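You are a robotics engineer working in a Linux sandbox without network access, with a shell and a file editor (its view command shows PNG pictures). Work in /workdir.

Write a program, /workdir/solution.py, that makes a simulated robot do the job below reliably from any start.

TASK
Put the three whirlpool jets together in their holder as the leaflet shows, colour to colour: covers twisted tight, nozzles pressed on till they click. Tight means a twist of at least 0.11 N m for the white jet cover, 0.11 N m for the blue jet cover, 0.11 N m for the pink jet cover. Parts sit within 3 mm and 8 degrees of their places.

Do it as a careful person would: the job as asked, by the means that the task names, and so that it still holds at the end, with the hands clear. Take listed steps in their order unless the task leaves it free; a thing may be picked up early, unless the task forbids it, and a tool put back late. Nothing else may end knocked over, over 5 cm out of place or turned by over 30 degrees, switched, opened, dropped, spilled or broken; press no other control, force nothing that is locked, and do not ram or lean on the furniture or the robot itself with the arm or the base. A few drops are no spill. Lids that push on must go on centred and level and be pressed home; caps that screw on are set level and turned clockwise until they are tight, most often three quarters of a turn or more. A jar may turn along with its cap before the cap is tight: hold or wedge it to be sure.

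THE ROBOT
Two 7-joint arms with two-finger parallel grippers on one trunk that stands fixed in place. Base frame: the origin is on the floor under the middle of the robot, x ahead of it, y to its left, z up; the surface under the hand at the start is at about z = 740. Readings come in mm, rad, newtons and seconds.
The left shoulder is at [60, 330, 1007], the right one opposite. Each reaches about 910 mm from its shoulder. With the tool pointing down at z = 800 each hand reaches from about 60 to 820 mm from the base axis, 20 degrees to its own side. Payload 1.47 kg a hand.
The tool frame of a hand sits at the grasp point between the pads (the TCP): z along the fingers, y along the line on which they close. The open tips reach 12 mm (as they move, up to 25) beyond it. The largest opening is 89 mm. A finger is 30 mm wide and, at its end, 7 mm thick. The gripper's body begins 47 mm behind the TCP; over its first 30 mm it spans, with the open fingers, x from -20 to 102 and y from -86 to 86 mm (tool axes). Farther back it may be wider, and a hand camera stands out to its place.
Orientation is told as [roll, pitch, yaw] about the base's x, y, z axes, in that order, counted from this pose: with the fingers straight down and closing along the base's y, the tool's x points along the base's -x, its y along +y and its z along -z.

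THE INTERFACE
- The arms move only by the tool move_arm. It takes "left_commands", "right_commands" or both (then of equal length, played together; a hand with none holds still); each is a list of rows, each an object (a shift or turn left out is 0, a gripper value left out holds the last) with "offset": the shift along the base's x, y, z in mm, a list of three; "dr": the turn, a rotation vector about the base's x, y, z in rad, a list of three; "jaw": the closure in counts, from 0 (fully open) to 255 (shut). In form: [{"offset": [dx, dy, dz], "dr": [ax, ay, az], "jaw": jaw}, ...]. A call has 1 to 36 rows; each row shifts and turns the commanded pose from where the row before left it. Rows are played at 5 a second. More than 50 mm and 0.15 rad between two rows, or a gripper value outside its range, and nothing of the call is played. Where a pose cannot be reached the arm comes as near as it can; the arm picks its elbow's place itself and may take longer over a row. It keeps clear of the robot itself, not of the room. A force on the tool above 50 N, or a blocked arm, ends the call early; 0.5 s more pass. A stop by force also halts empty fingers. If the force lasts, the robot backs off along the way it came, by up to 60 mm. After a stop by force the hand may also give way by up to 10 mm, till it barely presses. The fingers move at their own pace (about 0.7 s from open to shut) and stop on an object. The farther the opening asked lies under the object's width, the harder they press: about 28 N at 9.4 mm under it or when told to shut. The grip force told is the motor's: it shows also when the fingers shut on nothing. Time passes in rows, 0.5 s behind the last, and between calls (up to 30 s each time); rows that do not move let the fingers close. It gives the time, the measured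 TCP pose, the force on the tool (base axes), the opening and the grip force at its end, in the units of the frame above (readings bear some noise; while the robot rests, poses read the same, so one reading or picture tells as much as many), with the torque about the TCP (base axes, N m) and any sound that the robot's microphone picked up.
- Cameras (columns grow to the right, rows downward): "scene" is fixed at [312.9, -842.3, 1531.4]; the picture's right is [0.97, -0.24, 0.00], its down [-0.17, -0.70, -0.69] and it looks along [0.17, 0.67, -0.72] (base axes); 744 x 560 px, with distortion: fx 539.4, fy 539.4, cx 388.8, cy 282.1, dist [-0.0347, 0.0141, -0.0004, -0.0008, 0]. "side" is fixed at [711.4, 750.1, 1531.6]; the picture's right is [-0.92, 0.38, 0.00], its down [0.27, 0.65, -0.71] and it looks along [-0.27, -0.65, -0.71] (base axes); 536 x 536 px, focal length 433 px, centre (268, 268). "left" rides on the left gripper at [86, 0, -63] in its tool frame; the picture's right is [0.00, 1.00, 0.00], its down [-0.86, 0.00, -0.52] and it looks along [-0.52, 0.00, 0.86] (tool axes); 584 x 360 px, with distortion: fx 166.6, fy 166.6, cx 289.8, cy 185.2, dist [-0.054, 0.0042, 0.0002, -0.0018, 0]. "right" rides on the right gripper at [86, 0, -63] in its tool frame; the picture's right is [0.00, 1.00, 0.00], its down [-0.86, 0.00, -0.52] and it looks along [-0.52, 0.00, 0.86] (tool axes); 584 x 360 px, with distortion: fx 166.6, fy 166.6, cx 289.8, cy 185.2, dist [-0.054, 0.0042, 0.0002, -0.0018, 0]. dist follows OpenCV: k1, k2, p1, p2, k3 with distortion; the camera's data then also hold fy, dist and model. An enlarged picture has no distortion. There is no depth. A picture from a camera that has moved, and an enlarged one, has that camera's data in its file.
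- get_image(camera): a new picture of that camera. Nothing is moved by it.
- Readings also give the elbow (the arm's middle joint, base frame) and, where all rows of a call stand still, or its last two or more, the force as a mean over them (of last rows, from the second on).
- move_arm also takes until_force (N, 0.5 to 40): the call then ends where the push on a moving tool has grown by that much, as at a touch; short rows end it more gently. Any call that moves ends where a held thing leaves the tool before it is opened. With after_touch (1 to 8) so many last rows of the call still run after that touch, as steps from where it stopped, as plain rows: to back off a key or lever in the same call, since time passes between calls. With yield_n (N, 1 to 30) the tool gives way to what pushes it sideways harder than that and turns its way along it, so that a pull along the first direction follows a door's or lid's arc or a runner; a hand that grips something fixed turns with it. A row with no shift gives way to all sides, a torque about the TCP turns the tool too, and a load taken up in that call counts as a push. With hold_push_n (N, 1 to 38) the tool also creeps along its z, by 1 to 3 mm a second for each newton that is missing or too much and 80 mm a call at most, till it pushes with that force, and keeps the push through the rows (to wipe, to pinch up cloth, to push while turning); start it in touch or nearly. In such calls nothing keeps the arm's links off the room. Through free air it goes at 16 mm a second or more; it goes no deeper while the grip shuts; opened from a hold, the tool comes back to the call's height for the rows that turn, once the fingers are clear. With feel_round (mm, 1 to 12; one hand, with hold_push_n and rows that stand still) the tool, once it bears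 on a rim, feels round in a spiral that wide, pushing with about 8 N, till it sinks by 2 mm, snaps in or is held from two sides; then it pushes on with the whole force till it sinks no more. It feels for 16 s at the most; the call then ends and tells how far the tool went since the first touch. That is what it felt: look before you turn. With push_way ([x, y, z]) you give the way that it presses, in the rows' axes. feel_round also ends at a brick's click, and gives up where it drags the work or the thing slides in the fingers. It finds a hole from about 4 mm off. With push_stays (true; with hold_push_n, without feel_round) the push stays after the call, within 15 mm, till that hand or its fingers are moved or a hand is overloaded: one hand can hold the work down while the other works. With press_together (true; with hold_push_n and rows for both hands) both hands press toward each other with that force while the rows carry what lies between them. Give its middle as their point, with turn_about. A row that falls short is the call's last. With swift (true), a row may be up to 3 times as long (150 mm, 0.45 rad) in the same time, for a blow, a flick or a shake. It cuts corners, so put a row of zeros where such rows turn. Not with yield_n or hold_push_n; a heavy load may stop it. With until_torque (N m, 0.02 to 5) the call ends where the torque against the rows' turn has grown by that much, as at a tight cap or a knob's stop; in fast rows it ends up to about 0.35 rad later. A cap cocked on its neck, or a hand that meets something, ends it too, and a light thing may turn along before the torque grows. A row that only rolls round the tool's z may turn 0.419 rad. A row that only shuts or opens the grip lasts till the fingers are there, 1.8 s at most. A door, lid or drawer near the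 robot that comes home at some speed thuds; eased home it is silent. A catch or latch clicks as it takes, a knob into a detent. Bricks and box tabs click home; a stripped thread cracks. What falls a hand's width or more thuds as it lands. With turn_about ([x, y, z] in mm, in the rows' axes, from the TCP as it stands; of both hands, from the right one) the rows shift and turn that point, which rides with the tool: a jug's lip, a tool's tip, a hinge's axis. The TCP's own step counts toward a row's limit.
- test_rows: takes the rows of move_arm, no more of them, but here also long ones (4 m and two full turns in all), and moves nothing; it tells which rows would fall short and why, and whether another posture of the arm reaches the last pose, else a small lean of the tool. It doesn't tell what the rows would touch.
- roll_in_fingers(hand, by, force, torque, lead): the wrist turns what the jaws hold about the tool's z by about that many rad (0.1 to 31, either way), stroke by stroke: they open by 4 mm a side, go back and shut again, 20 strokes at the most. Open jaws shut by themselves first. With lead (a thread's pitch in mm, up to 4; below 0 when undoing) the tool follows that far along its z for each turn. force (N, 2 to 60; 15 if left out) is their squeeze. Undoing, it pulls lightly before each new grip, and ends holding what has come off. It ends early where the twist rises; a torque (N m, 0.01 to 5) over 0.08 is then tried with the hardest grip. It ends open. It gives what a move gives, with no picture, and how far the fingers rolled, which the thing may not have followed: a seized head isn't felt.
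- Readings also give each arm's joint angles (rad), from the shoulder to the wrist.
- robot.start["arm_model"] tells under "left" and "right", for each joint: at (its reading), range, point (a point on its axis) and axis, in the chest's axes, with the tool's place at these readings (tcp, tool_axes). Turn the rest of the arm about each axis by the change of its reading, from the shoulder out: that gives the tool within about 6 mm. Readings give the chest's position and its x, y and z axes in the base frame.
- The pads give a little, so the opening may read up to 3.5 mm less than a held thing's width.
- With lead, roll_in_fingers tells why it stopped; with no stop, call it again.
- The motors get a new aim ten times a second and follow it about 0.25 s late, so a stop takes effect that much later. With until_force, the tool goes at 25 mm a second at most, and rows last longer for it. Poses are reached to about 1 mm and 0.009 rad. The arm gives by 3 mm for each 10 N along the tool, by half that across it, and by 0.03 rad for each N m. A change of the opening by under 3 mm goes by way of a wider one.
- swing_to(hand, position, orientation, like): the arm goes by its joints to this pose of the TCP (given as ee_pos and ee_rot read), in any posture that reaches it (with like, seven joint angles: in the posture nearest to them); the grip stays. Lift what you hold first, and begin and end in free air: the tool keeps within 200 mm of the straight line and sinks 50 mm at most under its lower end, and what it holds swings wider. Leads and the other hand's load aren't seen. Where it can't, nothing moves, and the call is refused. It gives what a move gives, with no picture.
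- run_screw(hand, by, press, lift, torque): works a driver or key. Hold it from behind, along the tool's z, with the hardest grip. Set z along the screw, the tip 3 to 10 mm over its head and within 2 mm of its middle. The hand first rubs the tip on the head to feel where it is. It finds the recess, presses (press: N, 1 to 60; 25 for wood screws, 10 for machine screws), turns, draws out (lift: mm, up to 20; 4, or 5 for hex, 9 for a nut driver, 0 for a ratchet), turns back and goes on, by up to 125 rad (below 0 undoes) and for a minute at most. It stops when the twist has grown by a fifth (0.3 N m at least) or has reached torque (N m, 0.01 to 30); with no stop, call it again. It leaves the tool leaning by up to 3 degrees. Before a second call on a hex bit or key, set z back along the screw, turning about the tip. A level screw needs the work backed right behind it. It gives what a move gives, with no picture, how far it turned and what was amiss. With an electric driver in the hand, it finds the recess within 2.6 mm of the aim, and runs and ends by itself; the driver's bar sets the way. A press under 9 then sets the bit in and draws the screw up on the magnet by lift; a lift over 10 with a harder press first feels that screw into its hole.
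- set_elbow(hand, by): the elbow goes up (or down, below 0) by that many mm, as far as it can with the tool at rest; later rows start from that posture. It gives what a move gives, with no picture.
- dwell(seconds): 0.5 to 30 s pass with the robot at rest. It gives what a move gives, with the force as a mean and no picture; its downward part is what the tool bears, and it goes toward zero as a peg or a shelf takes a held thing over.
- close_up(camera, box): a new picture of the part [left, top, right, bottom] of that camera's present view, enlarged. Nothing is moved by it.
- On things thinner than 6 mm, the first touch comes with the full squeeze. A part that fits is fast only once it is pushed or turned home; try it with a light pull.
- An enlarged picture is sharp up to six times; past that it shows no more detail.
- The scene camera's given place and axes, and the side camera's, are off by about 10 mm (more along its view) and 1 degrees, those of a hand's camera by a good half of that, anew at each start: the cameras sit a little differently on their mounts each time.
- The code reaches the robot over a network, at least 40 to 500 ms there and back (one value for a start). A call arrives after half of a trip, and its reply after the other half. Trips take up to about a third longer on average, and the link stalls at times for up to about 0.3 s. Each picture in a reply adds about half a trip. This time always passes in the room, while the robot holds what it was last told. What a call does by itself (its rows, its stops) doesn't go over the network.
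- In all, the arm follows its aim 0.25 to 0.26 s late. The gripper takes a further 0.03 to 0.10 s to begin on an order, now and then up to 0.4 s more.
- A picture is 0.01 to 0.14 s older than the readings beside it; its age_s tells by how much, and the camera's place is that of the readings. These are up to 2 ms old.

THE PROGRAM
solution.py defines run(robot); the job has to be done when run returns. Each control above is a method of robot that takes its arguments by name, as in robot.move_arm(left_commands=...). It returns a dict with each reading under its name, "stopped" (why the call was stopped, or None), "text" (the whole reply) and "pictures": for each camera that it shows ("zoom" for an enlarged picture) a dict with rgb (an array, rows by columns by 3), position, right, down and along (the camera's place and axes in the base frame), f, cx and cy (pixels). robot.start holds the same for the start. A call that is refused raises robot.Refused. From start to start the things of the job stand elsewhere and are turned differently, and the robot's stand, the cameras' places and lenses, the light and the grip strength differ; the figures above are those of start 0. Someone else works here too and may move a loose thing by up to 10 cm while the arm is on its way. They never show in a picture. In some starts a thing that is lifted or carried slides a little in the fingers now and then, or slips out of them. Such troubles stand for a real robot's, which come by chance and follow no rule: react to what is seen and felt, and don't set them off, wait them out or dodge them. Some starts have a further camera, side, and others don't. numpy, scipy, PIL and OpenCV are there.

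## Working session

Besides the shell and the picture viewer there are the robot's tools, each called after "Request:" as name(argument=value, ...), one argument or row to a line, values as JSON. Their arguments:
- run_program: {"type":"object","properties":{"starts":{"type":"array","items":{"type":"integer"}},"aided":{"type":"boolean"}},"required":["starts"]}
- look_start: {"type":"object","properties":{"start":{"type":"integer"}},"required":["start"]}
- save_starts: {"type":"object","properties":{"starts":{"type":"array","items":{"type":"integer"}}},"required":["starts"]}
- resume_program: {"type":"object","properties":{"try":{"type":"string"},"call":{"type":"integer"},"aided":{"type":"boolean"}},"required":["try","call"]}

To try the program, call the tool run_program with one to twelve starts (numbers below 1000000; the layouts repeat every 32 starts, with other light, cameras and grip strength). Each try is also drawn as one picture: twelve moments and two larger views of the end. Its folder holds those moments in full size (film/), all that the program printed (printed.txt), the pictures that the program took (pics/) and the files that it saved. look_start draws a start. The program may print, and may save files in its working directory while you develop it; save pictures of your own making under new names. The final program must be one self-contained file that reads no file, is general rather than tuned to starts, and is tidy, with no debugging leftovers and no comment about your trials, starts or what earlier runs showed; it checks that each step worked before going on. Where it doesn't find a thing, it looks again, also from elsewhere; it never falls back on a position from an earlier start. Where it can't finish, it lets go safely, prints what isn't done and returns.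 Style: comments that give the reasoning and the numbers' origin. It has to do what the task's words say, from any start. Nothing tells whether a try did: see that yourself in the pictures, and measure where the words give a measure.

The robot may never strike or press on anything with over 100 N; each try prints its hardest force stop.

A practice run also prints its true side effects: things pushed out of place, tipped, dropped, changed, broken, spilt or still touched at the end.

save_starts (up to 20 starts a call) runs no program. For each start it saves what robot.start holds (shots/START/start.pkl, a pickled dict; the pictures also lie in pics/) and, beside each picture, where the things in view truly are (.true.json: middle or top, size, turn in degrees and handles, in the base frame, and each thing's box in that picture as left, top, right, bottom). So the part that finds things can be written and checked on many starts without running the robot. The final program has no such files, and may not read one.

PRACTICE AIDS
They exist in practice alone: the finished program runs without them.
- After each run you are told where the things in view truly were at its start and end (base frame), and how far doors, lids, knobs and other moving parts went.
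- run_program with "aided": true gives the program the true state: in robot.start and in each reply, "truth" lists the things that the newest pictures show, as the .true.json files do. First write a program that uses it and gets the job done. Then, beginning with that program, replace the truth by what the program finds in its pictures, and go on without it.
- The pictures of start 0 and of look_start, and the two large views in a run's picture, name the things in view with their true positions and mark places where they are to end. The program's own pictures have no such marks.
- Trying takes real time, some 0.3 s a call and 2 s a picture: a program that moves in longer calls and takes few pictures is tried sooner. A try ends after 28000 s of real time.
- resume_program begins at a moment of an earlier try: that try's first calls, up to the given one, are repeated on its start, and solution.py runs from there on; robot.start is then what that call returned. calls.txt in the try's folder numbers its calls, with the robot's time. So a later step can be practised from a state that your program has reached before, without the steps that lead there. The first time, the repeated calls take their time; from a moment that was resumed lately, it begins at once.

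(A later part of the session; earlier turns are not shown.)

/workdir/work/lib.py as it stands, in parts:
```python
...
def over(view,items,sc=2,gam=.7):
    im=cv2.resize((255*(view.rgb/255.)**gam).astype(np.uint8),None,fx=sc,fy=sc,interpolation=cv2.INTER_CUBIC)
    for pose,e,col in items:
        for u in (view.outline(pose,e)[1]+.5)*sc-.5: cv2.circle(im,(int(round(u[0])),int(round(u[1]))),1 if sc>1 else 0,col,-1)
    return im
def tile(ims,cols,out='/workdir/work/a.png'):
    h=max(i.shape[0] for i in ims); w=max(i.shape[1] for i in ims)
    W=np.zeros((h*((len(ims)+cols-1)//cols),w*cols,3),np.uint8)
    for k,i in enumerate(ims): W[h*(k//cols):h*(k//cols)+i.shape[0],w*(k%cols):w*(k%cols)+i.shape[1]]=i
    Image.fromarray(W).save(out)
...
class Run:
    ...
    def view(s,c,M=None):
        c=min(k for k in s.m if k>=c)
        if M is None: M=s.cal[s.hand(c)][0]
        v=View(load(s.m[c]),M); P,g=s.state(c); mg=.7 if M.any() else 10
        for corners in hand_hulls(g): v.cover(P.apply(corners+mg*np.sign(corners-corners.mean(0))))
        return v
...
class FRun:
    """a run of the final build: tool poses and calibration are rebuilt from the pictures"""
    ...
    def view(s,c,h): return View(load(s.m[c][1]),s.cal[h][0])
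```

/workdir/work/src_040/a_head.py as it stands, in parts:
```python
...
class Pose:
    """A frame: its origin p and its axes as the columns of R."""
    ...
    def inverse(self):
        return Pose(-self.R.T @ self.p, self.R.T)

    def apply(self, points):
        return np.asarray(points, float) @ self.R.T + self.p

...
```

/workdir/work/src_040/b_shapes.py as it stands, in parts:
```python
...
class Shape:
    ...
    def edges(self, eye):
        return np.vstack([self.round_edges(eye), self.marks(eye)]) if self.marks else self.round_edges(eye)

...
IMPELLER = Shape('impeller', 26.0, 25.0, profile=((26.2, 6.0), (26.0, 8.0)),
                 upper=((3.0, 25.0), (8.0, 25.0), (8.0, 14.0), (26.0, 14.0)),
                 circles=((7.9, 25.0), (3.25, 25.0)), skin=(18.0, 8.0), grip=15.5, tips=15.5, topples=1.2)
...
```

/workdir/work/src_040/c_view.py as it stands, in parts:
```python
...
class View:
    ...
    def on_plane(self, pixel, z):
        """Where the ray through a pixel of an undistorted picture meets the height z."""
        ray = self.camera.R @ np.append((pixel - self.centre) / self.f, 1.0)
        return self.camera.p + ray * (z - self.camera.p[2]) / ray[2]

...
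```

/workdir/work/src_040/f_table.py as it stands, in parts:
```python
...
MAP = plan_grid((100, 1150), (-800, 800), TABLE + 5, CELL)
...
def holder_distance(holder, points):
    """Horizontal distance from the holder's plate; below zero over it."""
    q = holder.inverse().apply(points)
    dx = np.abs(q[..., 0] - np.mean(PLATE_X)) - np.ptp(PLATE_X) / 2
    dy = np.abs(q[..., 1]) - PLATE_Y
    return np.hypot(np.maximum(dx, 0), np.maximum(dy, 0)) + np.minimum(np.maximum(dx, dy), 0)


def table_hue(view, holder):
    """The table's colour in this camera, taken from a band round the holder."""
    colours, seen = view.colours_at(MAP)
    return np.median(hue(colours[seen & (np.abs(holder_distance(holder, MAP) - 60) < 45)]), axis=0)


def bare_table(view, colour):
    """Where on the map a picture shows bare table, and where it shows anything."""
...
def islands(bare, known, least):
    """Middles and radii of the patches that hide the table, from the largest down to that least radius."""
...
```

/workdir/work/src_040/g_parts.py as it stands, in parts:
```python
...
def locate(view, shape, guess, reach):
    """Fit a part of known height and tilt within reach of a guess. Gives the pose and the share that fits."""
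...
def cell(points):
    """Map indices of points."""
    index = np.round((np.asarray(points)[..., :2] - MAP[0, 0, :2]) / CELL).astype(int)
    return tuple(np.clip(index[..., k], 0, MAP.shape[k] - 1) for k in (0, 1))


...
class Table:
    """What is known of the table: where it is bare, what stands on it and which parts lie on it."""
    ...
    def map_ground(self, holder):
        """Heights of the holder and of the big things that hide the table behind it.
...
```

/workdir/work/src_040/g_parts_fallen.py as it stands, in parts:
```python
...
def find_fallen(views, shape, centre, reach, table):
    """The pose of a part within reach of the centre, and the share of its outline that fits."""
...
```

Request:
run_program(
  starts=[161,163,166,168,170,175,26,27,28,29,30,31],
)

```text
start 161: the program ran to its end; ended at 1650 s after 894 calls; force stops 0; side effects: none; picture: runs/041_start161/film.png
truly, at the start (base frame, mm): white jet housing middle [533.0, 327.0, 756.0], turned 167.0 degrees; ceramic bush middle [829.0, 104.0, 744.0], turned -94.0 degrees; impeller middle [450.0, -118.0, 752.0], turned 26.0 degrees; blue jet housing middle [729.0, 85.0, 756.0], turned -132.0 degrees; ceramic bush middle [749.0, -216.0, 744.0], turned 64.0 degrees; impeller middle [487.0, -22.0, 752.0], turned -146.0 degrees; pink jet housing middle [665.0, 301.0, 756.0], turned -70.0 degrees; ceramic bush middle [730.0, 200.0, 744.0], turned -169.0 degrees; impeller middle [797.0, 236.0, 752.0], turned 3.0 degrees; white jet cover middle [753.0, -471.0, 756.0], turned -179.0 degrees; white nozzle middle [662.0, -303.0, 749.0], turned 98.0 degrees; white nozzle middle [618.0, -352.0, 749.0], turned 40.0 degrees; blue jet cover middle [444.0, -529.0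, 756.0], turned 43.0 degrees; blue nozzle middle [736.0, -39.0, 749.0], turned 175.0 degrees; blue nozzle middle [695.0, -53.0, 749.0], turned 151.0 degrees; pink jet cover middle [436.0, -346.0, 756.0], turned 54.0 degrees
truly, at the end (base frame, mm): white jet housing middle [596.0, 75.0, 764.0], turned -89.0 degrees; ceramic bush middle [600.0, -51.0, 756.0], turned -119.0 degrees; impeller middle [601.0, -175.0, 772.0], turned 3.0 degrees; blue jet housing middle [596.0, -50.0, 764.0], turned -89.0 degrees; ceramic bush middle [601.0, -175.0, 756.0], turned 61.0 degrees; impeller middle [601.0, 75.0, 772.0], turned -125.0 degrees; pink jet housing middle [596.0, -175.0, 764.0], turned -90.0 degrees; ceramic bush middle [601.0, 74.0, 756.0], turned 172.0 degrees; impeller middle [600.0, -51.0, 772.0], turned 61.0 degrees; white jet cover middle [601.0, 75.0, 784.0], turned 91.0 degrees; white nozzle middle [600.0, 109.0, 789.0], turned 22.0 degrees; white nozzle middle [601.0, 41.0, 789.0], turned 175.0 degrees; blue jet cover middle [601.0, -50.0, 784.0], turned 90.0 degrees; blue nozzle middle [601.0, -84.0, 789.0], turned 72.0 degrees; blue nozzle middle [601.0, -16.0, 789.0], turned 76.0 degrees; pink jet cover middle [600.0, -175.0, 784.0], turned 90.0 degrees
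177 s: the housing is not seen where it was.
230 s: the housing is not seen where it was.
414 s: the housing has shifted in the fingers.
545 s: the housing has shifted in the fingers.
967 s: the cover is not seen where it was.
1021 s: the cover is not seen where it was.
1059 s: the right hand did not get through: stopped in row 3 (right hand): the held thing left the tool; the commanded pose is now the measured one.
All three jets are put together.

start 163: the program ran to its end; ended at 1273 s after 778 calls; force stops 0; side effects: none; picture: runs/041_start163/film.png
truly, at the start (base frame, mm): white jet housing middle [335.0, 388.0, 756.0], turned -174.0 degrees; ceramic bush middle [617.0, 283.0, 744.0], turned -27.0 degrees; impeller middle [431.0, 262.0, 752.0], turned 14.0 degrees; blue jet housing middle [394.0, 75.0, 756.0], turned 130.0 degrees; ceramic bush middle [403.0, -67.0, 744.0], turned -79.0 degrees; impeller middle [682.0, 10.0, 752.0], turned 82.0 degrees; pink jet housing middle [629.0, 431.0, 756.0], turned -128.0 degrees; ceramic bush middle [761.0, -127.0, 744.0], turned 10.0 degrees; impeller middle [755.0, 203.0, 752.0], turned -113.0 degrees; white jet cover middle [727.0, -408.0, 756.0], turned 1.0 degrees; white nozzle middle [646.0, -243.0, 749.0], turned -115.0 degrees; white nozzle middle [711.0, 127.0, 749.0], turned 165.0 degrees; blue jet cover middle [429.0, -487.0, 756.0], turned 120.0 degrees; blue nozzle middle [757.0, -296.0, 749.0], turned 13.0 degrees; blue nozzle middle [737.0, -75.0, 749.0], turned 22.0 degrees; pink jet cover middle [327.0, -164.0, 756.0], turned -130.0 degrees
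truly, at the end (base frame, mm): white jet housing middle [546.0, 125.0, 764.0], turned -89.0 degrees; ceramic bush middle [551.0, 125.0, 756.0], turned -67.0 degrees; impeller middle [551.0, 125.0, 772.0], turned -7.0 degrees; blue jet housing middle [546.0, 0.0, 764.0], turned -89.0 degrees; ceramic bush middle [551.0, -125.0, 756.0], turned -75.0 degrees; impeller middle [551.0, -125.0, 772.0], turned 84.0 degrees; pink jet housing middle [546.0, -125.0, 764.0], turned -89.0 degrees; ceramic bush middle [551.0, 0.0, 756.0], turned -9.0 degrees; impeller middle [551.0, 0.0, 772.0], turned -125.0 degrees; white jet cover middle [551.0, 125.0, 784.0], turned -89.0 degrees; white nozzle middle [551.0, 91.0, 789.0], turned 5.0 degrees; white nozzle middle [550.0, 159.0, 789.0], turned 47.0 degrees; blue jet cover middle [551.0, 0.0, 784.0], turned -89.0 degrees; blue nozzle middle [550.0, 34.0, 789.0], turned -151.0 degrees; blue nozzle middle [551.0, -34.0, 789.0], turned -111.0 degrees; pink jet cover middle [551.0, -125.0, 784.0], turned 93.0 degrees
249 s: the housing has shifted in the fingers.
614 s: the left hand did not get through: stopped in row 5 (left hand): the held thing left the tool; the commanded pose is now the measured one.
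689 s: the cover has shifted in the fingers.
730 s: the cover has shifted in the fingers.
862 s: the right hand did not get through: stopped in row 7 (right hand): the held thing left the tool; the commanded pose is now the measured one.
All three jets are put together.

start 166: the program ran to its end; ended at 1086 s after 705 calls; force stops 0; side effects: none; picture: runs/041_start166/film.png
truly, at the start (base frame, mm): white jet housing middle [460.0, 505.0, 756.0], turned 156.0 degrees; ceramic bush middle [366.0, 60.0, 744.0], turned -34.0 degrees; impeller middle [541.0, 307.0, 752.0], turned 114.0 degrees; blue jet housing middle [342.0, 346.0, 756.0], turned -34.0 degrees; ceramic bush middle [665.0, -26.0, 744.0], turned -115.0 degrees; impeller middle [353.0, 128.0, 752.0], turned -56.0 degrees; pink jet housing middle [697.0, 432.0, 756.0], turned 31.0 degrees; ceramic bush middle [762.0, 58.0, 744.0], turned -110.0 degrees; impeller middle [656.0, 296.0, 752.0], turned -170.0 degrees; white jet cover middle [714.0, -302.0, 756.0], turned -70.0 degrees; white nozzle middle [634.0, -195.0, 749.0], turned -52.0 degrees; white nozzle middle [579.0, -248.0, 749.0], turned -41.0 degrees; blue jet cover middle [427.0, -432.0, 756.0], turned 73.0 degrees; blue nozzle middle [691.0, 189.0, 749.0], turned -5.0 degrees; blue nozzle middle [430.0, -57.0, 749.0], turned 148.0 degrees; pink jet cover middle [432.0, -186.0, 756.0], turned -109.0 degrees
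truly, at the end (base frame, mm): white jet housing middle [546.0, 174.0, 764.0], turned -90.0 degrees; ceramic bush middle [551.0, 174.0, 756.0], turned -16.0 degrees; impeller middle [551.0, 174.0, 772.0], turned 94.0 degrees; blue jet housing middle [546.0, 50.0, 764.0], turned -90.0 degrees; ceramic bush middle [550.0, -76.0, 756.0], turned -116.0 degrees; impeller middle [428.0, 35.0, 752.0], turned -10.0 degrees; pink jet housing middle [546.0, -76.0, 764.0], turned -90.0 degrees; ceramic bush middle [551.0, 49.0, 756.0], turned 149.0 degrees; impeller middle [550.0, -76.0, 772.0], turned -138.0 degrees; white jet cover middle [714.0, -302.0, 756.0], turned -70.0 degrees; white nozzle middle [634.0, -195.0, 749.0], turned -52.0 degrees; white nozzle middle [579.0, -248.0, 749.0], turned -41.0 degrees; blue jet cover middle [427.0, -432.0, 756.0], turned 73.0 degrees; blue nozzle middle [691.0, 189.0, 749.0], turned -5.0 degrees; blue nozzle middle [430.0, -57.0, 749.0], turned 148.0 degrees; pink jet cover middle [432.0, -186.0, 756.0], turned -109.0 degrees
492 s: the left hand did not get through: stopped in row 11 (left hand): the held thing left the tool; the commanded pose is now the measured one.
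Not done: no impeller was found that a hand can take. Not in place: impeller of jet 2, cover of jet 3, cover of jet 1, cover of jet 2, nozzle of jet 3, nozzle of jet 3, nozzle of jet 1, nozzle of jet 1, nozzle of jet 2, nozzle of jet 2.

start 168: the program ran to its end; ended at 1138 s after 706 calls; force stops 0; side effects: none; picture: runs/041_start168/film.png
truly, at the start (base frame, mm): white jet housing middle [398.0, 513.0, 756.0], turned 141.0 degrees; ceramic bush middle [346.0, 262.0, 744.0], turned -94.0 degrees; impeller middle [650.0, 89.0, 752.0], turned 173.0 degrees; blue jet housing middle [532.0, 374.0, 756.0], turned -71.0 degrees; ceramic bush middle [717.0, -27.0, 744.0], turned 56.0 degrees; impeller middle [652.0, 210.0, 752.0], turned -146.0 degrees; pink jet housing middle [697.0, 443.0, 756.0], turned 134.0 degrees; ceramic bush middle [702.0, -89.0, 744.0], turned 104.0 degrees; impeller middle [746.0, 129.0, 752.0], turned -150.0 degrees; white jet cover middle [602.0, -390.0, 756.0], turned 2.0 degrees; white nozzle middle [802.0, -295.0, 749.0], turned 113.0 degrees; white nozzle middle [653.0, -248.0, 749.0], turned -31.0 degrees; blue jet cover middle [366.0, -424.0, 756.0], turned 97.0 degrees; blue nozzle middle [506.0, -206.0, 749.0], turned -176.0 degrees; blue nozzle middle [617.0, -307.0, 749.0], turned 113.0 degrees; pink jet cover middle [364.0, -108.0, 756.0], turned 60.0 degrees
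truly, at the end (base frame, mm): white jet housing middle [546.0, 174.0, 764.0], turned -91.0 degrees; ceramic bush middle [550.0, 174.0, 756.0], turned -93.0 degrees; impeller middle [550.0, -76.0, 772.0], turned -169.0 degrees; blue jet housing middle [546.0, 50.0, 764.0], turned -90.0 degrees; ceramic bush middle [550.0, 50.0, 756.0], turned 40.0 degrees; impeller middle [551.0, 174.0, 772.0], turned -146.0 degrees; pink jet housing middle [546.0, -76.0, 764.0], turned -91.0 degrees; ceramic bush middle [550.0, -76.0, 756.0], turned 100.0 degrees; impeller middle [550.0, 50.0, 772.0], turned -171.0 degrees; white jet cover middle [550.0, 174.0, 784.0], turned 89.0 degrees; white nozzle middle [550.0, 140.0, 789.0], turned -173.0 degrees; white nozzle middle [551.0, 208.0, 789.0], turned -90.0 degrees; blue jet cover middle [550.0, 50.0, 784.0], turned -89.0 degrees; blue nozzle middle [550.0, 84.0, 789.0], turned -12.0 degrees; blue nozzle middle [550.0, 16.0, 789.0], turned -21.0 degrees; pink jet cover middle [550.0, -76.0, 784.0], turned 89.0 degrees
555 s: the right hand did not get through: stopped in row 5 (right hand): the held thing left the tool; the commanded pose is now the measured one.
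All three jets are put together.

start 170: the program ran to its end; ended at 1179 s after 705 calls; force stops 0; side effects: none; picture: runs/041_start170/film.png
truly, at the start (base frame, mm): white jet housing middle [376.0, 357.0, 756.0], turned -66.0 degrees; ceramic bush middle [674.0, -115.0, 744.0], turned -161.0 degrees; impeller middle [782.0, 244.0, 752.0], turned 10.0 degrees; blue jet housing middle [502.0, 207.0, 756.0], turned 54.0 degrees; ceramic bush middle [759.0, -255.0, 744.0], turned -151.0 degrees; impeller middle [736.0, -28.0, 752.0], turned 97.0 degrees; pink jet housing middle [650.0, 269.0, 756.0], turned 14.0 degrees; ceramic bush middle [410.0, -9.0, 744.0], turned -72.0 degrees; impeller middle [722.0, 101.0, 752.0], turned -170.0 degrees; white jet cover middle [662.0, -369.0, 756.0], turned 38.0 degrees; white nozzle middle [448.0, -343.0, 749.0], turned 141.0 degrees; white nozzle middle [415.0, -88.0, 749.0], turned -4.0 degrees; blue jet cover middle [601.0, -570.0, 756.0], turned 47.0 degrees; blue nozzle middle [421.0, -135.0, 749.0], turned 150.0 degrees; blue nozzle middle [437.0, -239.0, 749.0], turned -76.0 degrees; pink jet cover middle [333.0, -472.0, 756.0], turned 101.0 degrees
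truly, at the end (base frame, mm): white jet housing middle [546.0, 25.0, 764.0], turned -89.0 degrees; ceramic bush middle [550.0, -226.0, 756.0], turned -161.0 degrees; impeller middle [550.0, -226.0, 772.0], turned -13.0 degrees; blue jet housing middle [546.0, -100.0, 764.0], turned -91.0 degrees; ceramic bush middle [551.0, -100.0, 756.0], turned -153.0 degrees; impeller middle [550.0, -100.0, 772.0], turned 75.0 degrees; pink jet housing middle [546.0, -225.0, 764.0], turned -91.0 degrees; ceramic bush middle [551.0, 26.0, 756.0], turned -53.0 degrees; impeller middle [550.0, 25.0, 772.0], turned -148.0 degrees; white jet cover middle [550.0, 25.0, 784.0], turned -89.0 degrees; white nozzle middle [551.0, -9.0, 789.0], turned 7.0 degrees; white nozzle middle [549.0, 59.0, 789.0], turned 148.0 degrees; blue jet cover middle [551.0, -100.0, 784.0], turned 89.0 degrees; blue nozzle middle [551.0, -66.0, 789.0], turned -59.0 degrees; blue nozzle middle [550.0, -134.0, 789.0], turned 179.0 degrees; pink jet cover middle [550.0, -225.0, 784.0], turned 89.0 degrees
282 s: the housing has shifted in the fingers.
All three jets are put together.

start 175: the program ran to its end; ended at 1183 s after 747 calls; force stops 0; side effects: none; picture: runs/041_start175/film.png
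truly, at the start (base frame, mm): white jet housing middle [407.0, 547.0, 756.0], turned -146.0 degrees; ceramic bush middle [724.0, 2.0, 744.0], turned -101.0 degrees; impeller middle [761.0, 301.0, 752.0], turned 154.0 degrees; blue jet housing middle [432.0, 371.0, 756.0], turned -90.0 degrees; ceramic bush middle [652.0, -113.0, 744.0], turned 114.0 degrees; impeller middle [740.0, 91.0, 752.0], turned 80.0 degrees; pink jet housing middle [571.0, 491.0, 756.0], turned -66.0 degrees; ceramic bush middle [643.0, 154.0, 744.0], turned 28.0 degrees; impeller middle [726.0, 387.0, 752.0], turned 147.0 degrees; white jet cover middle [692.0, -238.0, 756.0], turned 91.0 degrees; white nozzle middle [664.0, -64.0, 749.0], turned 161.0 degrees; white nozzle middle [615.0, -199.0, 749.0], turned -179.0 degrees; blue jet cover middle [608.0, -377.0, 756.0], turned 107.0 degrees; blue nozzle middle [650.0, 279.0, 749.0], turned 128.0 degrees; blue nozzle middle [678.0, 47.0, 749.0], turned 69.0 degrees; pink jet cover middle [505.0, -175.0, 756.0], turned 83.0 degrees
truly, at the end (base frame, mm): white jet housing middle [546.0, 224.0, 764.0], turned -90.0 degrees; ceramic bush middle [551.0, 99.0, 756.0], turned -17.0 degrees; impeller middle [551.0, -25.0, 772.0], turned 154.0 degrees; blue jet housing middle [546.0, 99.0, 764.0], turned -90.0 degrees; ceramic bush middle [551.0, -25.0, 756.0], turned 133.0 degrees; impeller middle [550.0, 99.0, 772.0], turned 102.0 degrees; pink jet housing middle [546.0, -25.0, 764.0], turned -90.0 degrees; ceramic bush middle [550.0, 224.0, 756.0], turned 50.0 degrees; impeller middle [551.0, 224.0, 772.0], turned 125.0 degrees; white jet cover middle [550.0, 224.0, 784.0], turned 90.0 degrees; white nozzle middle [550.0, 258.0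, 789.0], turned 106.0 degrees; white nozzle middle [550.0, 190.0, 789.0], turned -74.0 degrees; blue jet cover middle [550.0, 99.0, 784.0], turned 91.0 degrees; blue nozzle middle [550.0, 133.0, 789.0], turned 9.0 degrees; blue nozzle middle [551.0, 65.0, 789.0], turned -97.0 degrees; pink jet cover middle [551.0, -25.0, 784.0], turned -90.0 degrees
570 s: the impeller has shifted in the fingers.
All three jets are put together.

start 26: the program ran to its end; ended at 1551 s after 1041 calls; force stops 0; side effects: none; picture: runs/041_start26/film.png
truly, at the start (base frame, mm): white jet housing middle [546.0, 441.0, 756.0], turned 6.0 degrees; ceramic bush middle [431.0, -5.0, 744.0], turned -28.0 degrees; impeller middle [722.0, 85.0, 752.0], turned -6.0 degrees; blue jet housing middle [336.0, 150.0, 756.0], turned -143.0 degrees; ceramic bush middle [666.0, 84.0, 744.0], turned 53.0 degrees; impeller middle [747.0, -30.0, 752.0], turned -176.0 degrees; pink jet housing middle [624.0, 289.0, 756.0], turned -119.0 degrees; ceramic bush middle [754.0, 198.0, 744.0], turned -169.0 degrees; impeller middle [822.0, 220.0, 752.0], turned 39.0 degrees; white jet cover middle [660.0, -377.0, 756.0], turned -47.0 degrees; white nozzle middle [722.0, -178.0, 749.0], turned 59.0 degrees; white nozzle middle [564.0, -296.0, 749.0], turned -168.0 degrees; blue jet cover middle [459.0, -446.0, 756.0], turned 10.0 degrees; blue nozzle middle [688.0, -53.0, 749.0], turned -133.0 degrees; blue nozzle middle [757.0, -358.0, 749.0], turned -2.0 degrees; pink jet cover middle [400.0, -258.0, 756.0], turned -164.0 degrees
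truly, at the end (base frame, mm): white jet housing middle [546.0, 75.0, 764.0], turned -90.0 degrees; ceramic bush middle [550.0, -174.0, 756.0], turned -81.0 degrees; impeller middle [550.0, 75.0, 772.0], turned 14.0 degrees; blue jet housing middle [546.0, -51.0, 764.0], turned -91.0 degrees; ceramic bush middle [551.0, 75.0, 756.0], turned 53.0 degrees; impeller middle [718.0, -188.0, 762.0], turned 166.0 degrees; pink jet housing middle [546.0, -175.0, 764.0], turned -90.0 degrees; ceramic bush middle [551.0, -51.0, 756.0], turned -148.0 degrees; impeller middle [550.0, -175.0, 772.0], turned 19.0 degrees; white jet cover middle [660.0, -377.0, 756.0], turned -47.0 degrees; white nozzle middle [564.0, -296.0, 749.0], turned -168.0 degrees; blue jet cover middle [459.0, -446.0, 756.0], turned 10.0 degrees; blue nozzle middle [688.0, -53.0, 749.0], turned -133.0 degrees; blue nozzle middle [757.0, -358.0, 749.0], turned -2.0 degrees; pink jet cover middle [400.0, -258.0, 756.0], turned -164.0 degrees; pink nozzle middle [667.0, 0.0, 749.0], turned 105.0 degrees
144 s: the left hand did not get through: stopped in row 8 (left hand): the held thing left the tool; the commanded pose is now the measured one.
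292 s: the housing has shifted in the fingers.
343 s: the bush is not seen where it was.
560 s: the right hand did not get through: stopped in row 12 (right hand): the held thing left the tool; the commanded pose is now the measured one.
1110 s: the fingers closed to 0 mm, which is not the impeller.
Not done: no impeller was found that a hand can take. Not in place: impeller of jet 2, cover of jet 3, cover of jet 1, cover of jet 2, nozzle of jet 3, nozzle of jet 3, nozzle of jet 1, nozzle of jet 1, nozzle of jet 2, nozzle of jet 2.

start 27: the program ran to its end; ended at 1404 s after 743 calls; force stops 0; side effects: none; picture: runs/041_start27/film.png
truly, at the start (base frame, mm): white jet housing middle [642.0, 607.0, 756.0], turned -13.0 degrees; ceramic bush middle [645.0, 14.0, 744.0], turned -172.0 degrees; impeller middle [427.0, 100.0, 752.0], turned -4.0 degrees; blue jet housing middle [467.0, 374.0, 756.0], turned -139.0 degrees; ceramic bush middle [759.0, 319.0, 744.0], turned 17.0 degrees; impeller middle [661.0, 203.0, 752.0], turned -90.0 degrees; pink jet housing middle [642.0, 447.0, 756.0], turned -122.0 degrees; ceramic bush middle [782.0, 135.0, 744.0], turned -45.0 degrees; impeller middle [693.0, 314.0, 752.0], turned 125.0 degrees; white jet cover middle [615.0, -175.0, 756.0], turned 84.0 degrees; white nozzle middle [396.0, -23.0, 749.0], turned 169.0 degrees; white nozzle middle [665.0, -59.0, 749.0], turned 38.0 degrees; blue jet cover middle [356.0, -327.0, 756.0], turned -158.0 degrees; blue nozzle middle [746.0, -61.0, 749.0], turned 111.0 degrees; blue nozzle middle [696.0, 116.0, 749.0], turned -155.0 degrees; pink jet cover middle [368.0, -111.0, 756.0], turned -7.0 degrees
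truly, at the end (base frame, mm): white jet housing middle [546.0, 224.0, 764.0], turned -90.0 degrees; ceramic bush middle [550.0, 225.0, 756.0], turned -155.0 degrees; impeller middle [551.0, -25.0, 772.0], turned 2.0 degrees; blue jet housing middle [546.0, 100.0, 764.0], turned -90.0 degrees; ceramic bush middle [551.0, -25.0, 756.0], turned -1.0 degrees; impeller middle [550.0, 224.0, 772.0], turned -89.0 degrees; pink jet housing middle [546.0, -25.0, 764.0], turned -89.0 degrees; ceramic bush middle [550.0, 100.0, 756.0], turned -45.0 degrees; impeller middle [550.0, 100.0, 772.0], turned 103.0 degrees; white jet cover middle [550.0, 224.0, 784.0], turned 92.0 degrees; white nozzle middle [549.0, 258.0, 789.0], turned 78.0 degrees; white nozzle middle [551.0, 190.0, 789.0], turned 129.0 degrees; blue jet cover middle [550.0, 100.0, 784.0], turned 90.0 degrees; blue nozzle middle [550.0, 66.0, 789.0], turned 169.0 degrees; blue nozzle middle [550.0, 134.0, 789.0], turned 85.0 degrees; pink jet cover middle [551.0, -25.0, 784.0], turned 92.0 degrees
748 s: the left hand did not get through: stopped in row 1 (left hand): the held thing left the tool; the commanded pose is now the measured one.
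All three jets are put together.

start 28: the program ran to its end; ended at 1035 s after 627 calls; force stops 0; side effects: none; picture: runs/041_start28/film.png
truly, at the start (base frame, mm): white jet housing middle [487.0, 324.0, 756.0], turned -99.0 degrees; ceramic bush middle [764.0, -289.0, 744.0], turned -66.0 degrees; impeller middle [310.0, -8.0, 752.0], turned 98.0 degrees; blue jet housing middle [567.0, 189.0, 756.0], turned 89.0 degrees; ceramic bush middle [673.0, -240.0, 744.0], turned 121.0 degrees; impeller middle [691.0, -80.0, 752.0], turned -176.0 degrees; pink jet housing middle [689.0, 230.0, 756.0], turned 11.0 degrees; ceramic bush middle [649.0, -308.0, 744.0], turned -22.0 degrees; impeller middle [738.0, 14.0, 752.0], turned -153.0 degrees; white jet cover middle [562.0, -411.0, 756.0], turned -86.0 degrees; white nozzle middle [634.0, -104.0, 749.0], turned -93.0 degrees; white nozzle middle [729.0, -405.0, 749.0], turned -118.0 degrees; blue jet cover middle [417.0, -610.0, 756.0], turned 23.0 degrees; blue nozzle middle [680.0, -183.0, 749.0], turned -88.0 degrees; blue nozzle middle [610.0, -311.0, 749.0], turned 143.0 degrees; pink jet cover middle [410.0, -406.0, 756.0], turned -102.0 degrees
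truly, at the end (base frame, mm): white jet housing middle [546.0, 24.0, 764.0], turned -90.0 degrees; ceramic bush middle [551.0, -101.0, 756.0], turned -67.0 degrees; blue jet housing middle [546.0, -101.0, 764.0], turned -90.0 degrees; ceramic bush middle [551.0, 24.0, 756.0], turned 169.0 degrees; impeller middle [550.0, -226.0, 772.0], turned 163.0 degrees; pink jet housing middle [546.0, -226.0, 764.0], turned -91.0 degrees; ceramic bush middle [550.0, -226.0, 756.0], turned -23.0 degrees; impeller middle [551.0, -101.0, 772.0], turned -95.0 degrees; white jet cover middle [551.0, 24.0, 784.0], turned 89.0 degrees; white nozzle middle [551.0, 58.0, 789.0], turned -1.0 degrees; white nozzle middle [550.0, -10.0, 789.0], turned 124.0 degrees; blue jet cover middle [551.0, -101.0, 784.0], turned -90.0 degrees; blue nozzle middle [551.0, -67.0, 789.0], turned 63.0 degrees; blue nozzle middle [550.0, -135.0, 789.0], turned 112.0 degrees; pink jet cover middle [550.0, -226.0, 784.0], turned -91.0 degrees; pink nozzle middle [551.0, -192.0, 789.0], turned -170.0 degrees
All three jets are put together.

start 29: the program ran to its end; ended at 1122 s after 678 calls; force stops 0; side effects: none; picture: runs/041_start29/film.png
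truly, at the start (base frame, mm): white jet housing middle [373.0, 368.0, 756.0], turned -83.0 degrees; ceramic bush middle [723.0, 228.0, 744.0], turned -89.0 degrees; impeller middle [666.0, 183.0, 752.0], turned 85.0 degrees; blue jet housing middle [439.0, 180.0, 756.0], turned 60.0 degrees; ceramic bush middle [425.0, -25.0, 744.0], turned -62.0 degrees; impeller middle [495.0, 335.0, 752.0], turned -139.0 degrees; pink jet housing middle [652.0, 325.0, 756.0], turned -44.0 degrees; ceramic bush middle [660.0, 112.0, 744.0], turned -141.0 degrees; impeller middle [806.0, 113.0, 752.0], turned -161.0 degrees; white jet cover middle [667.0, -430.0, 756.0], turned -180.0 degrees; white nozzle middle [631.0, -19.0, 749.0], turned -9.0 degrees; white nozzle middle [737.0, -245.0, 749.0], turned 145.0 degrees; blue jet cover middle [414.0, -426.0, 756.0], turned -142.0 degrees; blue nozzle middle [466.0, -310.0, 749.0], turned 1.0 degrees; blue nozzle middle [732.0, 80.0, 749.0], turned 8.0 degrees; pink jet cover middle [629.0, -310.0, 756.0], turned 0.0 degrees
truly, at the end (base frame, mm): white jet housing middle [546.0, 75.0, 764.0], turned -90.0 degrees; ceramic bush middle [550.0, -51.0, 756.0], turned -111.0 degrees; impeller middle [551.0, 75.0, 772.0], turned 64.0 degrees; blue jet housing middle [546.0, -51.0, 764.0], turned -91.0 degrees; ceramic bush middle [550.0, -176.0, 756.0], turned -107.0 degrees; impeller middle [551.0, -176.0, 772.0], turned 141.0 degrees; pink jet housing middle [546.0, -176.0, 764.0], turned -91.0 degrees; ceramic bush middle [551.0, 75.0, 756.0], turned -142.0 degrees; impeller middle [550.0, -51.0, 772.0], turned -179.0 degrees; white jet cover middle [551.0, 75.0, 784.0], turned 91.0 degrees; white nozzle middle [550.0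, 109.0, 789.0], turned 80.0 degrees; white nozzle middle [551.0, 41.0, 789.0], turned 145.0 degrees; blue jet cover middle [550.0, -51.0, 784.0], turned -91.0 degrees; blue nozzle middle [550.0, -17.0, 789.0], turned -166.0 degrees; blue nozzle middle [550.0, -85.0, 789.0], turned 130.0 degrees; pink jet cover middle [550.0, -176.0, 784.0], turned -91.0 degrees
592 s: the impeller has shifted in the fingers.
All three jets are put together.

start 30: the program ran to its end; ended at 1406 s after 738 calls; force stops 0; side effects: none; picture: runs/041_start30/film.png
truly, at the start (base frame, mm): white jet housing middle [367.0, 540.0, 756.0], turned -160.0 degrees; ceramic bush middle [647.0, 199.0, 744.0], turned 66.0 degrees; impeller middle [612.0, 328.0, 752.0], turned 163.0 degrees; blue jet housing middle [509.0, 366.0, 756.0], turned 6.0 degrees; ceramic bush middle [631.0, -37.0, 744.0], turned 176.0 degrees; impeller middle [604.0, 530.0, 752.0], turned -154.0 degrees; pink jet housing middle [769.0, 416.0, 756.0], turned -118.0 degrees; ceramic bush middle [698.0, -23.0, 744.0], turned -27.0 degrees; impeller middle [714.0, 295.0, 752.0], turned 171.0 degrees; white jet cover middle [597.0, -415.0, 756.0], turned 169.0 degrees; white nozzle middle [438.0, -237.0, 749.0], turned 151.0 degrees; white nozzle middle [418.0, 90.0, 749.0], turned 119.0 degrees; blue jet cover middle [450.0, -360.0, 756.0], turned 174.0 degrees; blue nozzle middle [710.0, 49.0, 749.0], turned -105.0 degrees; blue nozzle middle [774.0, -344.0, 749.0], turned 2.0 degrees; pink jet cover middle [586.0, -275.0, 756.0], turned 115.0 degrees
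truly, at the end (base frame, mm): white jet housing middle [546.0, 174.0, 764.0], turned -91.0 degrees; ceramic bush middle [551.0, 175.0, 756.0], turned 66.0 degrees; impeller middle [550.0, 174.0, 772.0], turned 142.0 degrees; blue jet housing middle [546.0, 50.0, 764.0], turned -89.0 degrees; ceramic bush middle [551.0, -75.0, 756.0], turned 177.0 degrees; impeller middle [550.0, 50.0, 772.0], turned 167.0 degrees; pink jet housing middle [546.0, -75.0, 764.0], turned -90.0 degrees; ceramic bush middle [550.0, 50.0, 756.0], turned -41.0 degrees; impeller middle [551.0, -75.0, 772.0], turned -169.0 degrees; white jet cover middle [550.0, 174.0, 784.0], turned -91.0 degrees; white nozzle middle [550.0, 140.0, 789.0], turned -104.0 degrees; white nozzle middle [551.0, 208.0, 789.0], turned 14.0 degrees; blue jet cover middle [551.0, 50.0, 784.0], turned 92.0 degrees; blue nozzle middle [550.0, 84.0, 789.0], turned 47.0 degrees; blue nozzle middle [552.0, 16.0, 789.0], turned 106.0 degrees; pink jet cover middle [551.0, -75.0, 784.0], turned -90.0 degrees
373 s: the housing has shifted in the fingers.
697 s: the left hand did not get through: stopped in row 11 (left hand): the held thing left the tool; the commanded pose is now the measured one.
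All three jets are put together.

start 31: the program ran to its end; ended at 1198 s after 691 calls; force stops 0; side effects: none; picture: runs/041_start31/film.png
truly, at the start (base frame, mm): white jet housing middle [348.0, 399.0, 756.0], turned -172.0 degrees; ceramic bush middle [544.0, 361.0, 744.0], turned -19.0 degrees; impeller middle [632.0, 245.0, 752.0], turned 75.0 degrees; blue jet housing middle [352.0, 170.0, 756.0], turned -56.0 degrees; ceramic bush middle [681.0, 96.0, 744.0], turned -154.0 degrees; impeller middle [659.0, -11.0, 752.0], turned -36.0 degrees; pink jet housing middle [782.0, 389.0, 756.0], turned -78.0 degrees; ceramic bush middle [690.0, -75.0, 744.0], turned -70.0 degrees; impeller middle [722.0, 270.0, 752.0], turned -90.0 degrees; white jet cover middle [614.0, -347.0, 756.0], turned 11.0 degrees; white nozzle middle [387.0, -36.0, 749.0], turned -67.0 degrees; white nozzle middle [729.0, -229.0, 749.0], turned -135.0 degrees; blue jet cover middle [589.0, -513.0, 756.0], turned 126.0 degrees; blue nozzle middle [779.0, 164.0, 749.0], turned -75.0 degrees; blue nozzle middle [685.0, -141.0, 749.0], turned -170.0 degrees; pink jet cover middle [325.0, -236.0, 756.0], turned 93.0 degrees
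truly, at the end (base frame, mm): white jet housing middle [546.0, 125.0, 764.0], turned -91.0 degrees; impeller middle [551.0, 125.0, 772.0], turned 74.0 degrees; blue jet housing middle [546.0, -1.0, 764.0], turned -90.0 degrees; ceramic bush middle [550.0, 0.0, 756.0], turned -153.0 degrees; impeller middle [551.0, -125.0, 772.0], turned -36.0 degrees; pink jet housing middle [546.0, -125.0, 764.0], turned -89.0 degrees; ceramic bush middle [550.0, -125.0, 756.0], turned -71.0 degrees; impeller middle [550.0, -1.0, 772.0], turned -109.0 degrees; white jet cover middle [551.0, 125.0, 784.0], turned -90.0 degrees; white nozzle middle [551.0, 159.0, 789.0], turned -158.0 degrees; white nozzle middle [551.0, 91.0, 789.0], turned -14.0 degrees; blue jet cover middle [550.0, -1.0, 784.0], turned 90.0 degrees; blue nozzle middle [550.0, -35.0, 789.0], turned 45.0 degrees; blue nozzle middle [550.0, 33.0, 789.0], turned -17.0 degrees; pink jet cover middle [551.0, -125.0, 784.0], turned 91.0 degrees; pink nozzle middle [550.0, -91.0, 789.0], turned 73.0 degrees
214 s: the housing has shifted in the fingers.
All three jets are put together.
```

```bash
cd /workdir; cat work/t51.py; cat work/lib.py | head -70; awk '$2>480 && $2<640' runs/041_start166/calls.txt | awk '{printf "%s:%s:%s ",$1,int($2),substr($4,1,5)}'
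```

```text
from lib import *
m=callmap(sys.argv[1]); ims=[]
for c in sys.argv[2:]:
    c=min(k for k in m if k>=int(c)); im=load(m[c][1])['rgb']; im=np.ascontiguousarray((255*(im/255.)**.7).astype(np.uint8)[::-1,::-1]); im=cv2.resize(im,None,fx=.75,fy=.75,interpolation=cv2.INTER_AREA)
    cv2.putText(im,'%d %.0fs'%(c,m[c][0]),(3,14),0,.5,(255,255,0),1); ims.append(im)
tile(ims,3)
import glob, json, pickle, sys, time
from PIL import Image
import os
if os.path.exists("/workdir/work/a.png"): os.remove("/workdir/work/a.png")
_src=''.join(open(f).read() for f in sorted(glob.glob('/workdir/src/[a-y]_*.py')))
open('/workdir/work/_all.py','w').write(_src+'''
VERBOSE=[True]
def dbg(*a):
    if VERBOSE[0]: print(*[np.round(x,2).tolist() if isinstance(x,np.ndarray) else round(x,3) if isinstance(x,float) else x for x in a])
''')
from _all import *
def load(path):
    d=json.load(open(path+'.json')); d['rgb']=np.array(Image.open(path+'.png').convert('RGB')); return d
def over(view,items,sc=2,gam=.7):
    im=cv2.resize((255*(view.rgb/255.)**gam).astype(np.uint8),None,fx=sc,fy=sc,interpolation=cv2.INTER_CUBIC)
    for pose,e,col in items:
        for u in (view.outline(pose,e)[1]+.5)*sc-.5: cv2.circle(im,(int(round(u[0])),int(round(u[1]))),1 if sc>1 else 0,col,-1)
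    return im
def tile(ims,cols,out='/workdir/work/a.png'):
    h=max(i.shape[0] for i in ims); w=max(i.shape[1] for i in ims)
    W=np.zeros((h*((len(ims)+cols-1)//cols),w*cols,3),np.uint8)
    for k,i in enumerate(ims): W[h*(k//cols):h*(k//cols)+i.shape[0],w*(k%cols):w*(k%cols)+i.shape[1]]=i
    Image.fromarray(W).save(out)
def picmap(run):
    s,log=pickle.load(open(run+'/log.pkl','rb'))
    files=[f[:-4] for f in sorted(glob.glob(run+'/pics/*.png'),key=lambda f:int(os.path.basename(f).split('_')[0])) if not os.path.basename(f).startswith('000')]
    calls=[i+1 for i,l in enumerate(log) if l[3]]
    return dict(zip(calls[::-1],files[::-1])),log
class Run:
    """offline access to a run's pictures with calibration"""
    def __init__(s,run):
        s.dir='/workdir/runs/'+run; s.m,s.log=picmap(s.dir); s.cal={}
        f=s.dir+'/cal.pkl'
        if os.path.exists(f): s.cal=pickle.load(open(f,'rb')); return
        h0=max((find_holder(View(load(s.dir+'/pics/000_'+h))) for h in('left','right')),key=lambda x:x[1])[0]
        for h in('left','right'):
            try: s.cal[h]=calibrate(h0,[s.view(c,np.zeros(6)) for c in s.zooms(h)[:5]])
            except Trouble as t: print(h,t)
        pickle.dump(s.cal,open(f,'wb'))
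    def zooms(s,h): return [c for c in sorted(s.m) if s.log[c-1][1]['camera']==h and s.log[c-1][0]=='close_up']
    def hand(s,c): return s.log[c-1][1]['camera']
    def state(s,c):
        r=[l[2] for l in s.log[:c] if 'left_ee_pos' in l[2]][-1]; h=s.hand(c)
        return Pose(np.array(r[h+'_ee_pos']),Rotation.from_euler('xyz',r[h+'_ee_rot']).as_matrix()@tool_axes(0)),r[h+'_finger_gap']
    def view(s,c,M=None):
        c=min(k for k in s.m if k>=c)
        if M is None: M=s.cal[s.hand(c)][0]
        v=View(load(s.m[c]),M); P,g=s.state(c); mg=.7 if M.any() else 10
        for corners in hand_hulls(g): v.cover(P.apply(corners+mg*np.sign(corners-corners.mean(0))))
        return v
    def wides(s): return [c for c in sorted(s.m) if s.log[c-1][0]=='get_image' and s.hand(c) in('left','right')]
def truth(st): return json.load(open('/workdir/shots/%d/pics/000_scene.true.json'%st))['things']
def logpics(run,pat):
    """call numbers of the pictures just before debug lines that start with pat"""
    out=[];last=None
    for l in open('/workdir/runs/'+run+'/debug.txt'):
        if ' pic ' in l: last=int(l.split()[0][1:])
        if l.startswith(pat) and last not in out: out.append(last)
    return out
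class JRun(Run):
    def __init__(s,run):
        s.dir='/workdir/runs/'+run; s.m,s.log=picmap(s.dir)
        cp=pickle.load(open(sorted(glob.glob(s.dir+'/cp_*.pkl'))[0],'rb'))
        s.cal={h:(a[0],Pose(a[1],a[2])) for h,a in zip(('left','right'),cp['arms'])}
def restore(run,call=None):
    """Table and arms from a checkpoint"""
    d='/workdir/runs/'+run+'/'; cps=sorted(int(f.split('cp_')[1][:-4]) for f in glob.glob(d+'cp_*.pkl'))
    call=call or cps[-1]; cp=pickle.load(open(d+'cp_%d.pkl'%call,'rb')); cp0=pickle.load(open(d+'cp_%d.pkl'%cps[0],'rb'))
    s,log=pickle.load(open(d+'log.pkl','rb')); s['pictures']={h:load(d+'pics/000_'+h) for h in('left','right')}
    class Rb: start=s
323:480:move_ 324:481:move_ 325:483:move_ 326:485:move_ 327:486:move_ 328:487:move_ 329:489:move_ 330:492:move_ 331:493:move_ 332:494:move_ 333:496:move_ 334:503:move_ 335:505:move_ 336:506:swing 337:507:move_ 338:508:get_i 339:509:dwell 340:509:close 341:511:move_ 342:512:dwell 343:512:close 344:514:move_ 345:515:dwell 346:515:close 347:517:move_ 348:518:dwell 349:519:close 350:533:move_ 351:535:dwell 352:535:close 353:537:move_ 354:538:dwell 355:538:close 356:540:move_ 357:541:dwell 358:541:close 359:554:move_ 360:555:dwell 361:555:close 362:557:move_ 363:558:dwell 364:558:close 365:560:move_ 366:561:dwell 367:561:close 368:566:move_ 369:569:move_ 370:570:dwell 371:570:close 372:572:move_ 373:573:dwell 374:573:close 375:575:move_ 376:576:dwell 377:576:close 378:586:move_ 379:587:dwell 380:587:close 381:589:move_ 382:590:dwell 383:591:close 384:592:move_ 385:594:dwell 386:594:close 387:598:move_ 388:601:move_ 389:602:dwell 390:603:close 391:604:move_ 392:606:dwell 393:606:close 394:608:move_ 395:609:dwell 396:609:close 397:623:move_ 398:624:get_i 399:625:dwell 400:625:close 401:627:move_ 402:628:get_i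 403:629:dwell 404:629:close 405:632:move_ 406:632:get_i 407:634:move_ 408:634:get_i 409:637:move_ 410:637:get_i 
```

```bash
cd /workdir/work; sed -n '70,130p' lib.py; python3 t51.py 041_start166 338 340 343 346 349 352 355 358 361
```

```text
    class Rb: start=s
    link=Link(Rb); link.reply=[l[2] for l in log[:call] if 'left_ee_pos' in l[2]][-1]
    for a,c in zip(link.arms,cp['arms']): a.mount,a.holder,a.table_hue,a.label_hues,a.aim=c[0],Pose(c[1],c[2]),c[3],c[4],Pose(c[5],c[6])
    T=Table(); un=lambda b:np.unpackbits(b)[:T.bare.size].reshape(T.bare.shape).astype(bool)
    T.bare=un(cp0['bare']); T.map_ground(link.arms[1].holder); T.bare=un(cp['bare'])
    mk=lambda n,p,R,ring:Part([s for s in SHAPES if s.name==n][0],Pose(p,R),ring)
    T.loose=[mk(*x) for x in cp['loose']]; T.placed=[mk(*x) for x in cp['placed']]
    return T,link
def mapim(T,sc=.6):
    im=cv2.applyColorMap(np.clip((T.heights(3)-738)*1.5,0,255).astype(np.uint8),cv2.COLORMAP_JET)[...,::-1].copy(); im[~T.bare&(T.heights(3)<740)]=60
    return cv2.resize(im[::-1,::-1].copy(),None,fx=sc,fy=sc,interpolation=cv2.INTER_AREA)
def callmap(run):
    d='/workdir/runs/'+run
    files=[f[:-4] for f in sorted(glob.glob(d+'/pics/*.png'),key=lambda f:int(os.path.basename(f).split('_')[0])) if not os.path.basename(f).startswith('000')]
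    L=[l.split() for l in open(d+'/calls.txt') if l.split() and l.split()[0].isdigit()]
    calls=[(int(l[0]),float(l[1])) for l in L if l[3] in('close_up','get_image')]
    assert len(calls)==len(files),(len(calls),len(files))
    return {c:(t,f) for (c,t),f in zip(calls,files)}
class FRun:
    """a run of the final build: tool poses and calibration are rebuilt from the pictures"""
    def __init__(s,run):
        s.dir='/workdir/runs/'+run; s.m=callmap(run); f=s.dir+'/cal.pkl'
        if os.path.exists(f): s.cal=pickle.load(open(f,'rb')); return
        h0=max((find_holder(View(load(s.dir+'/pics/000_'+h))) for h in('left','right')),key=lambda x:x[1])[0]
        cs=sorted(s.m); s.cal={}
        for h in('left','right'):
            k=[i for i,c in enumerate(cs) if s.m[c][1].endswith(h)][0]
            s.cal[h]=calibrate(h0,[View(load(s.m[c][1])) for c in cs[k-7:k]]); h0=s.cal[h][1]
        pickle.dump(s.cal,open(f,'wb'))
    def view(s,c,h): return View(load(s.m[c][1]),s.cal[h][0])
```

View /workdir/work/a.png

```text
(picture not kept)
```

```bash
cd /workdir/work; cat > t61.py <<'EOF'
from lib import *
R=FRun('041_start166'); h='left'; holder=R.cal[h][1]; print(holder.p,R.cal[h][0].round(3))
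v=R.view(338,h); col=table_hue(v,holder); bare,seen=bare_table(v,col); seen&=holder_distance(holder,MAP)>4
print('eye',v.camera.p.round()); print([(m[:2].tolist(),round(r)) for m,r in islands(bare,seen,5.)])
i,j=cell(np.array([428,35.])); im=np.dstack([bare*200,seen*100,seen*0]).astype(np.uint8)[i-50:i+50,j-60:j+60][::-1,::-1]
views=[R.view(c,h) for c in (361,364,367)]
T=Table(); T.bare[:]=True; T.map_ground(holder)
c=views[0].on_plane(np.array([292,180.]),755); print(c)
pose,share=find_fallen(views,IMPELLER,np.array([428,35,755.]),40,T); print(pose.p,pose.tilt,share)
for w in views: print(locate(w,IMPELLER,Pose(np.array([428,35,holder.p[2]])),8)[1])
tile([cv2.resize(im,None,fx=3.6,fy=3.6,interpolation=0)]+[over(w,[(pose,IMPELLER.edges(pose.inverse().apply(w.camera.p)),(255,255,0))],1) for w in views],2)
EOF
python3 t61.py 2>&1 | tail -12 | cut -c1-400
```

```text
  fallen [457.48, 49.57, 767.07] 0.759 0.418 1.487
  fallen [454.7, 33.92, 766.5] 1.216 0.348 -0.334
  fallen [428.65, 34.6, 752.74] 0.003 0.87 0.157
  fallen [428.65, 34.6, 752.74] 0.003 0.871 0.157
  fallen [428.65, 34.6, 752.74] 0.003 0.87 0.157
  fallen [428.65, 34.6, 752.74] 0.003 0.867 0.156
  fallen [428.65, 34.6, 752.74] 0.003 0.867 0.156
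  fallen [428.65, 34.6, 752.74] 0.003 0.868 0.157
[428.6427934   34.55995851 740.239877  ] 0.0034570505043200403 0.8714285714285714
0.9428571428571428
0.8809523809523809
0.8761904761904762
```

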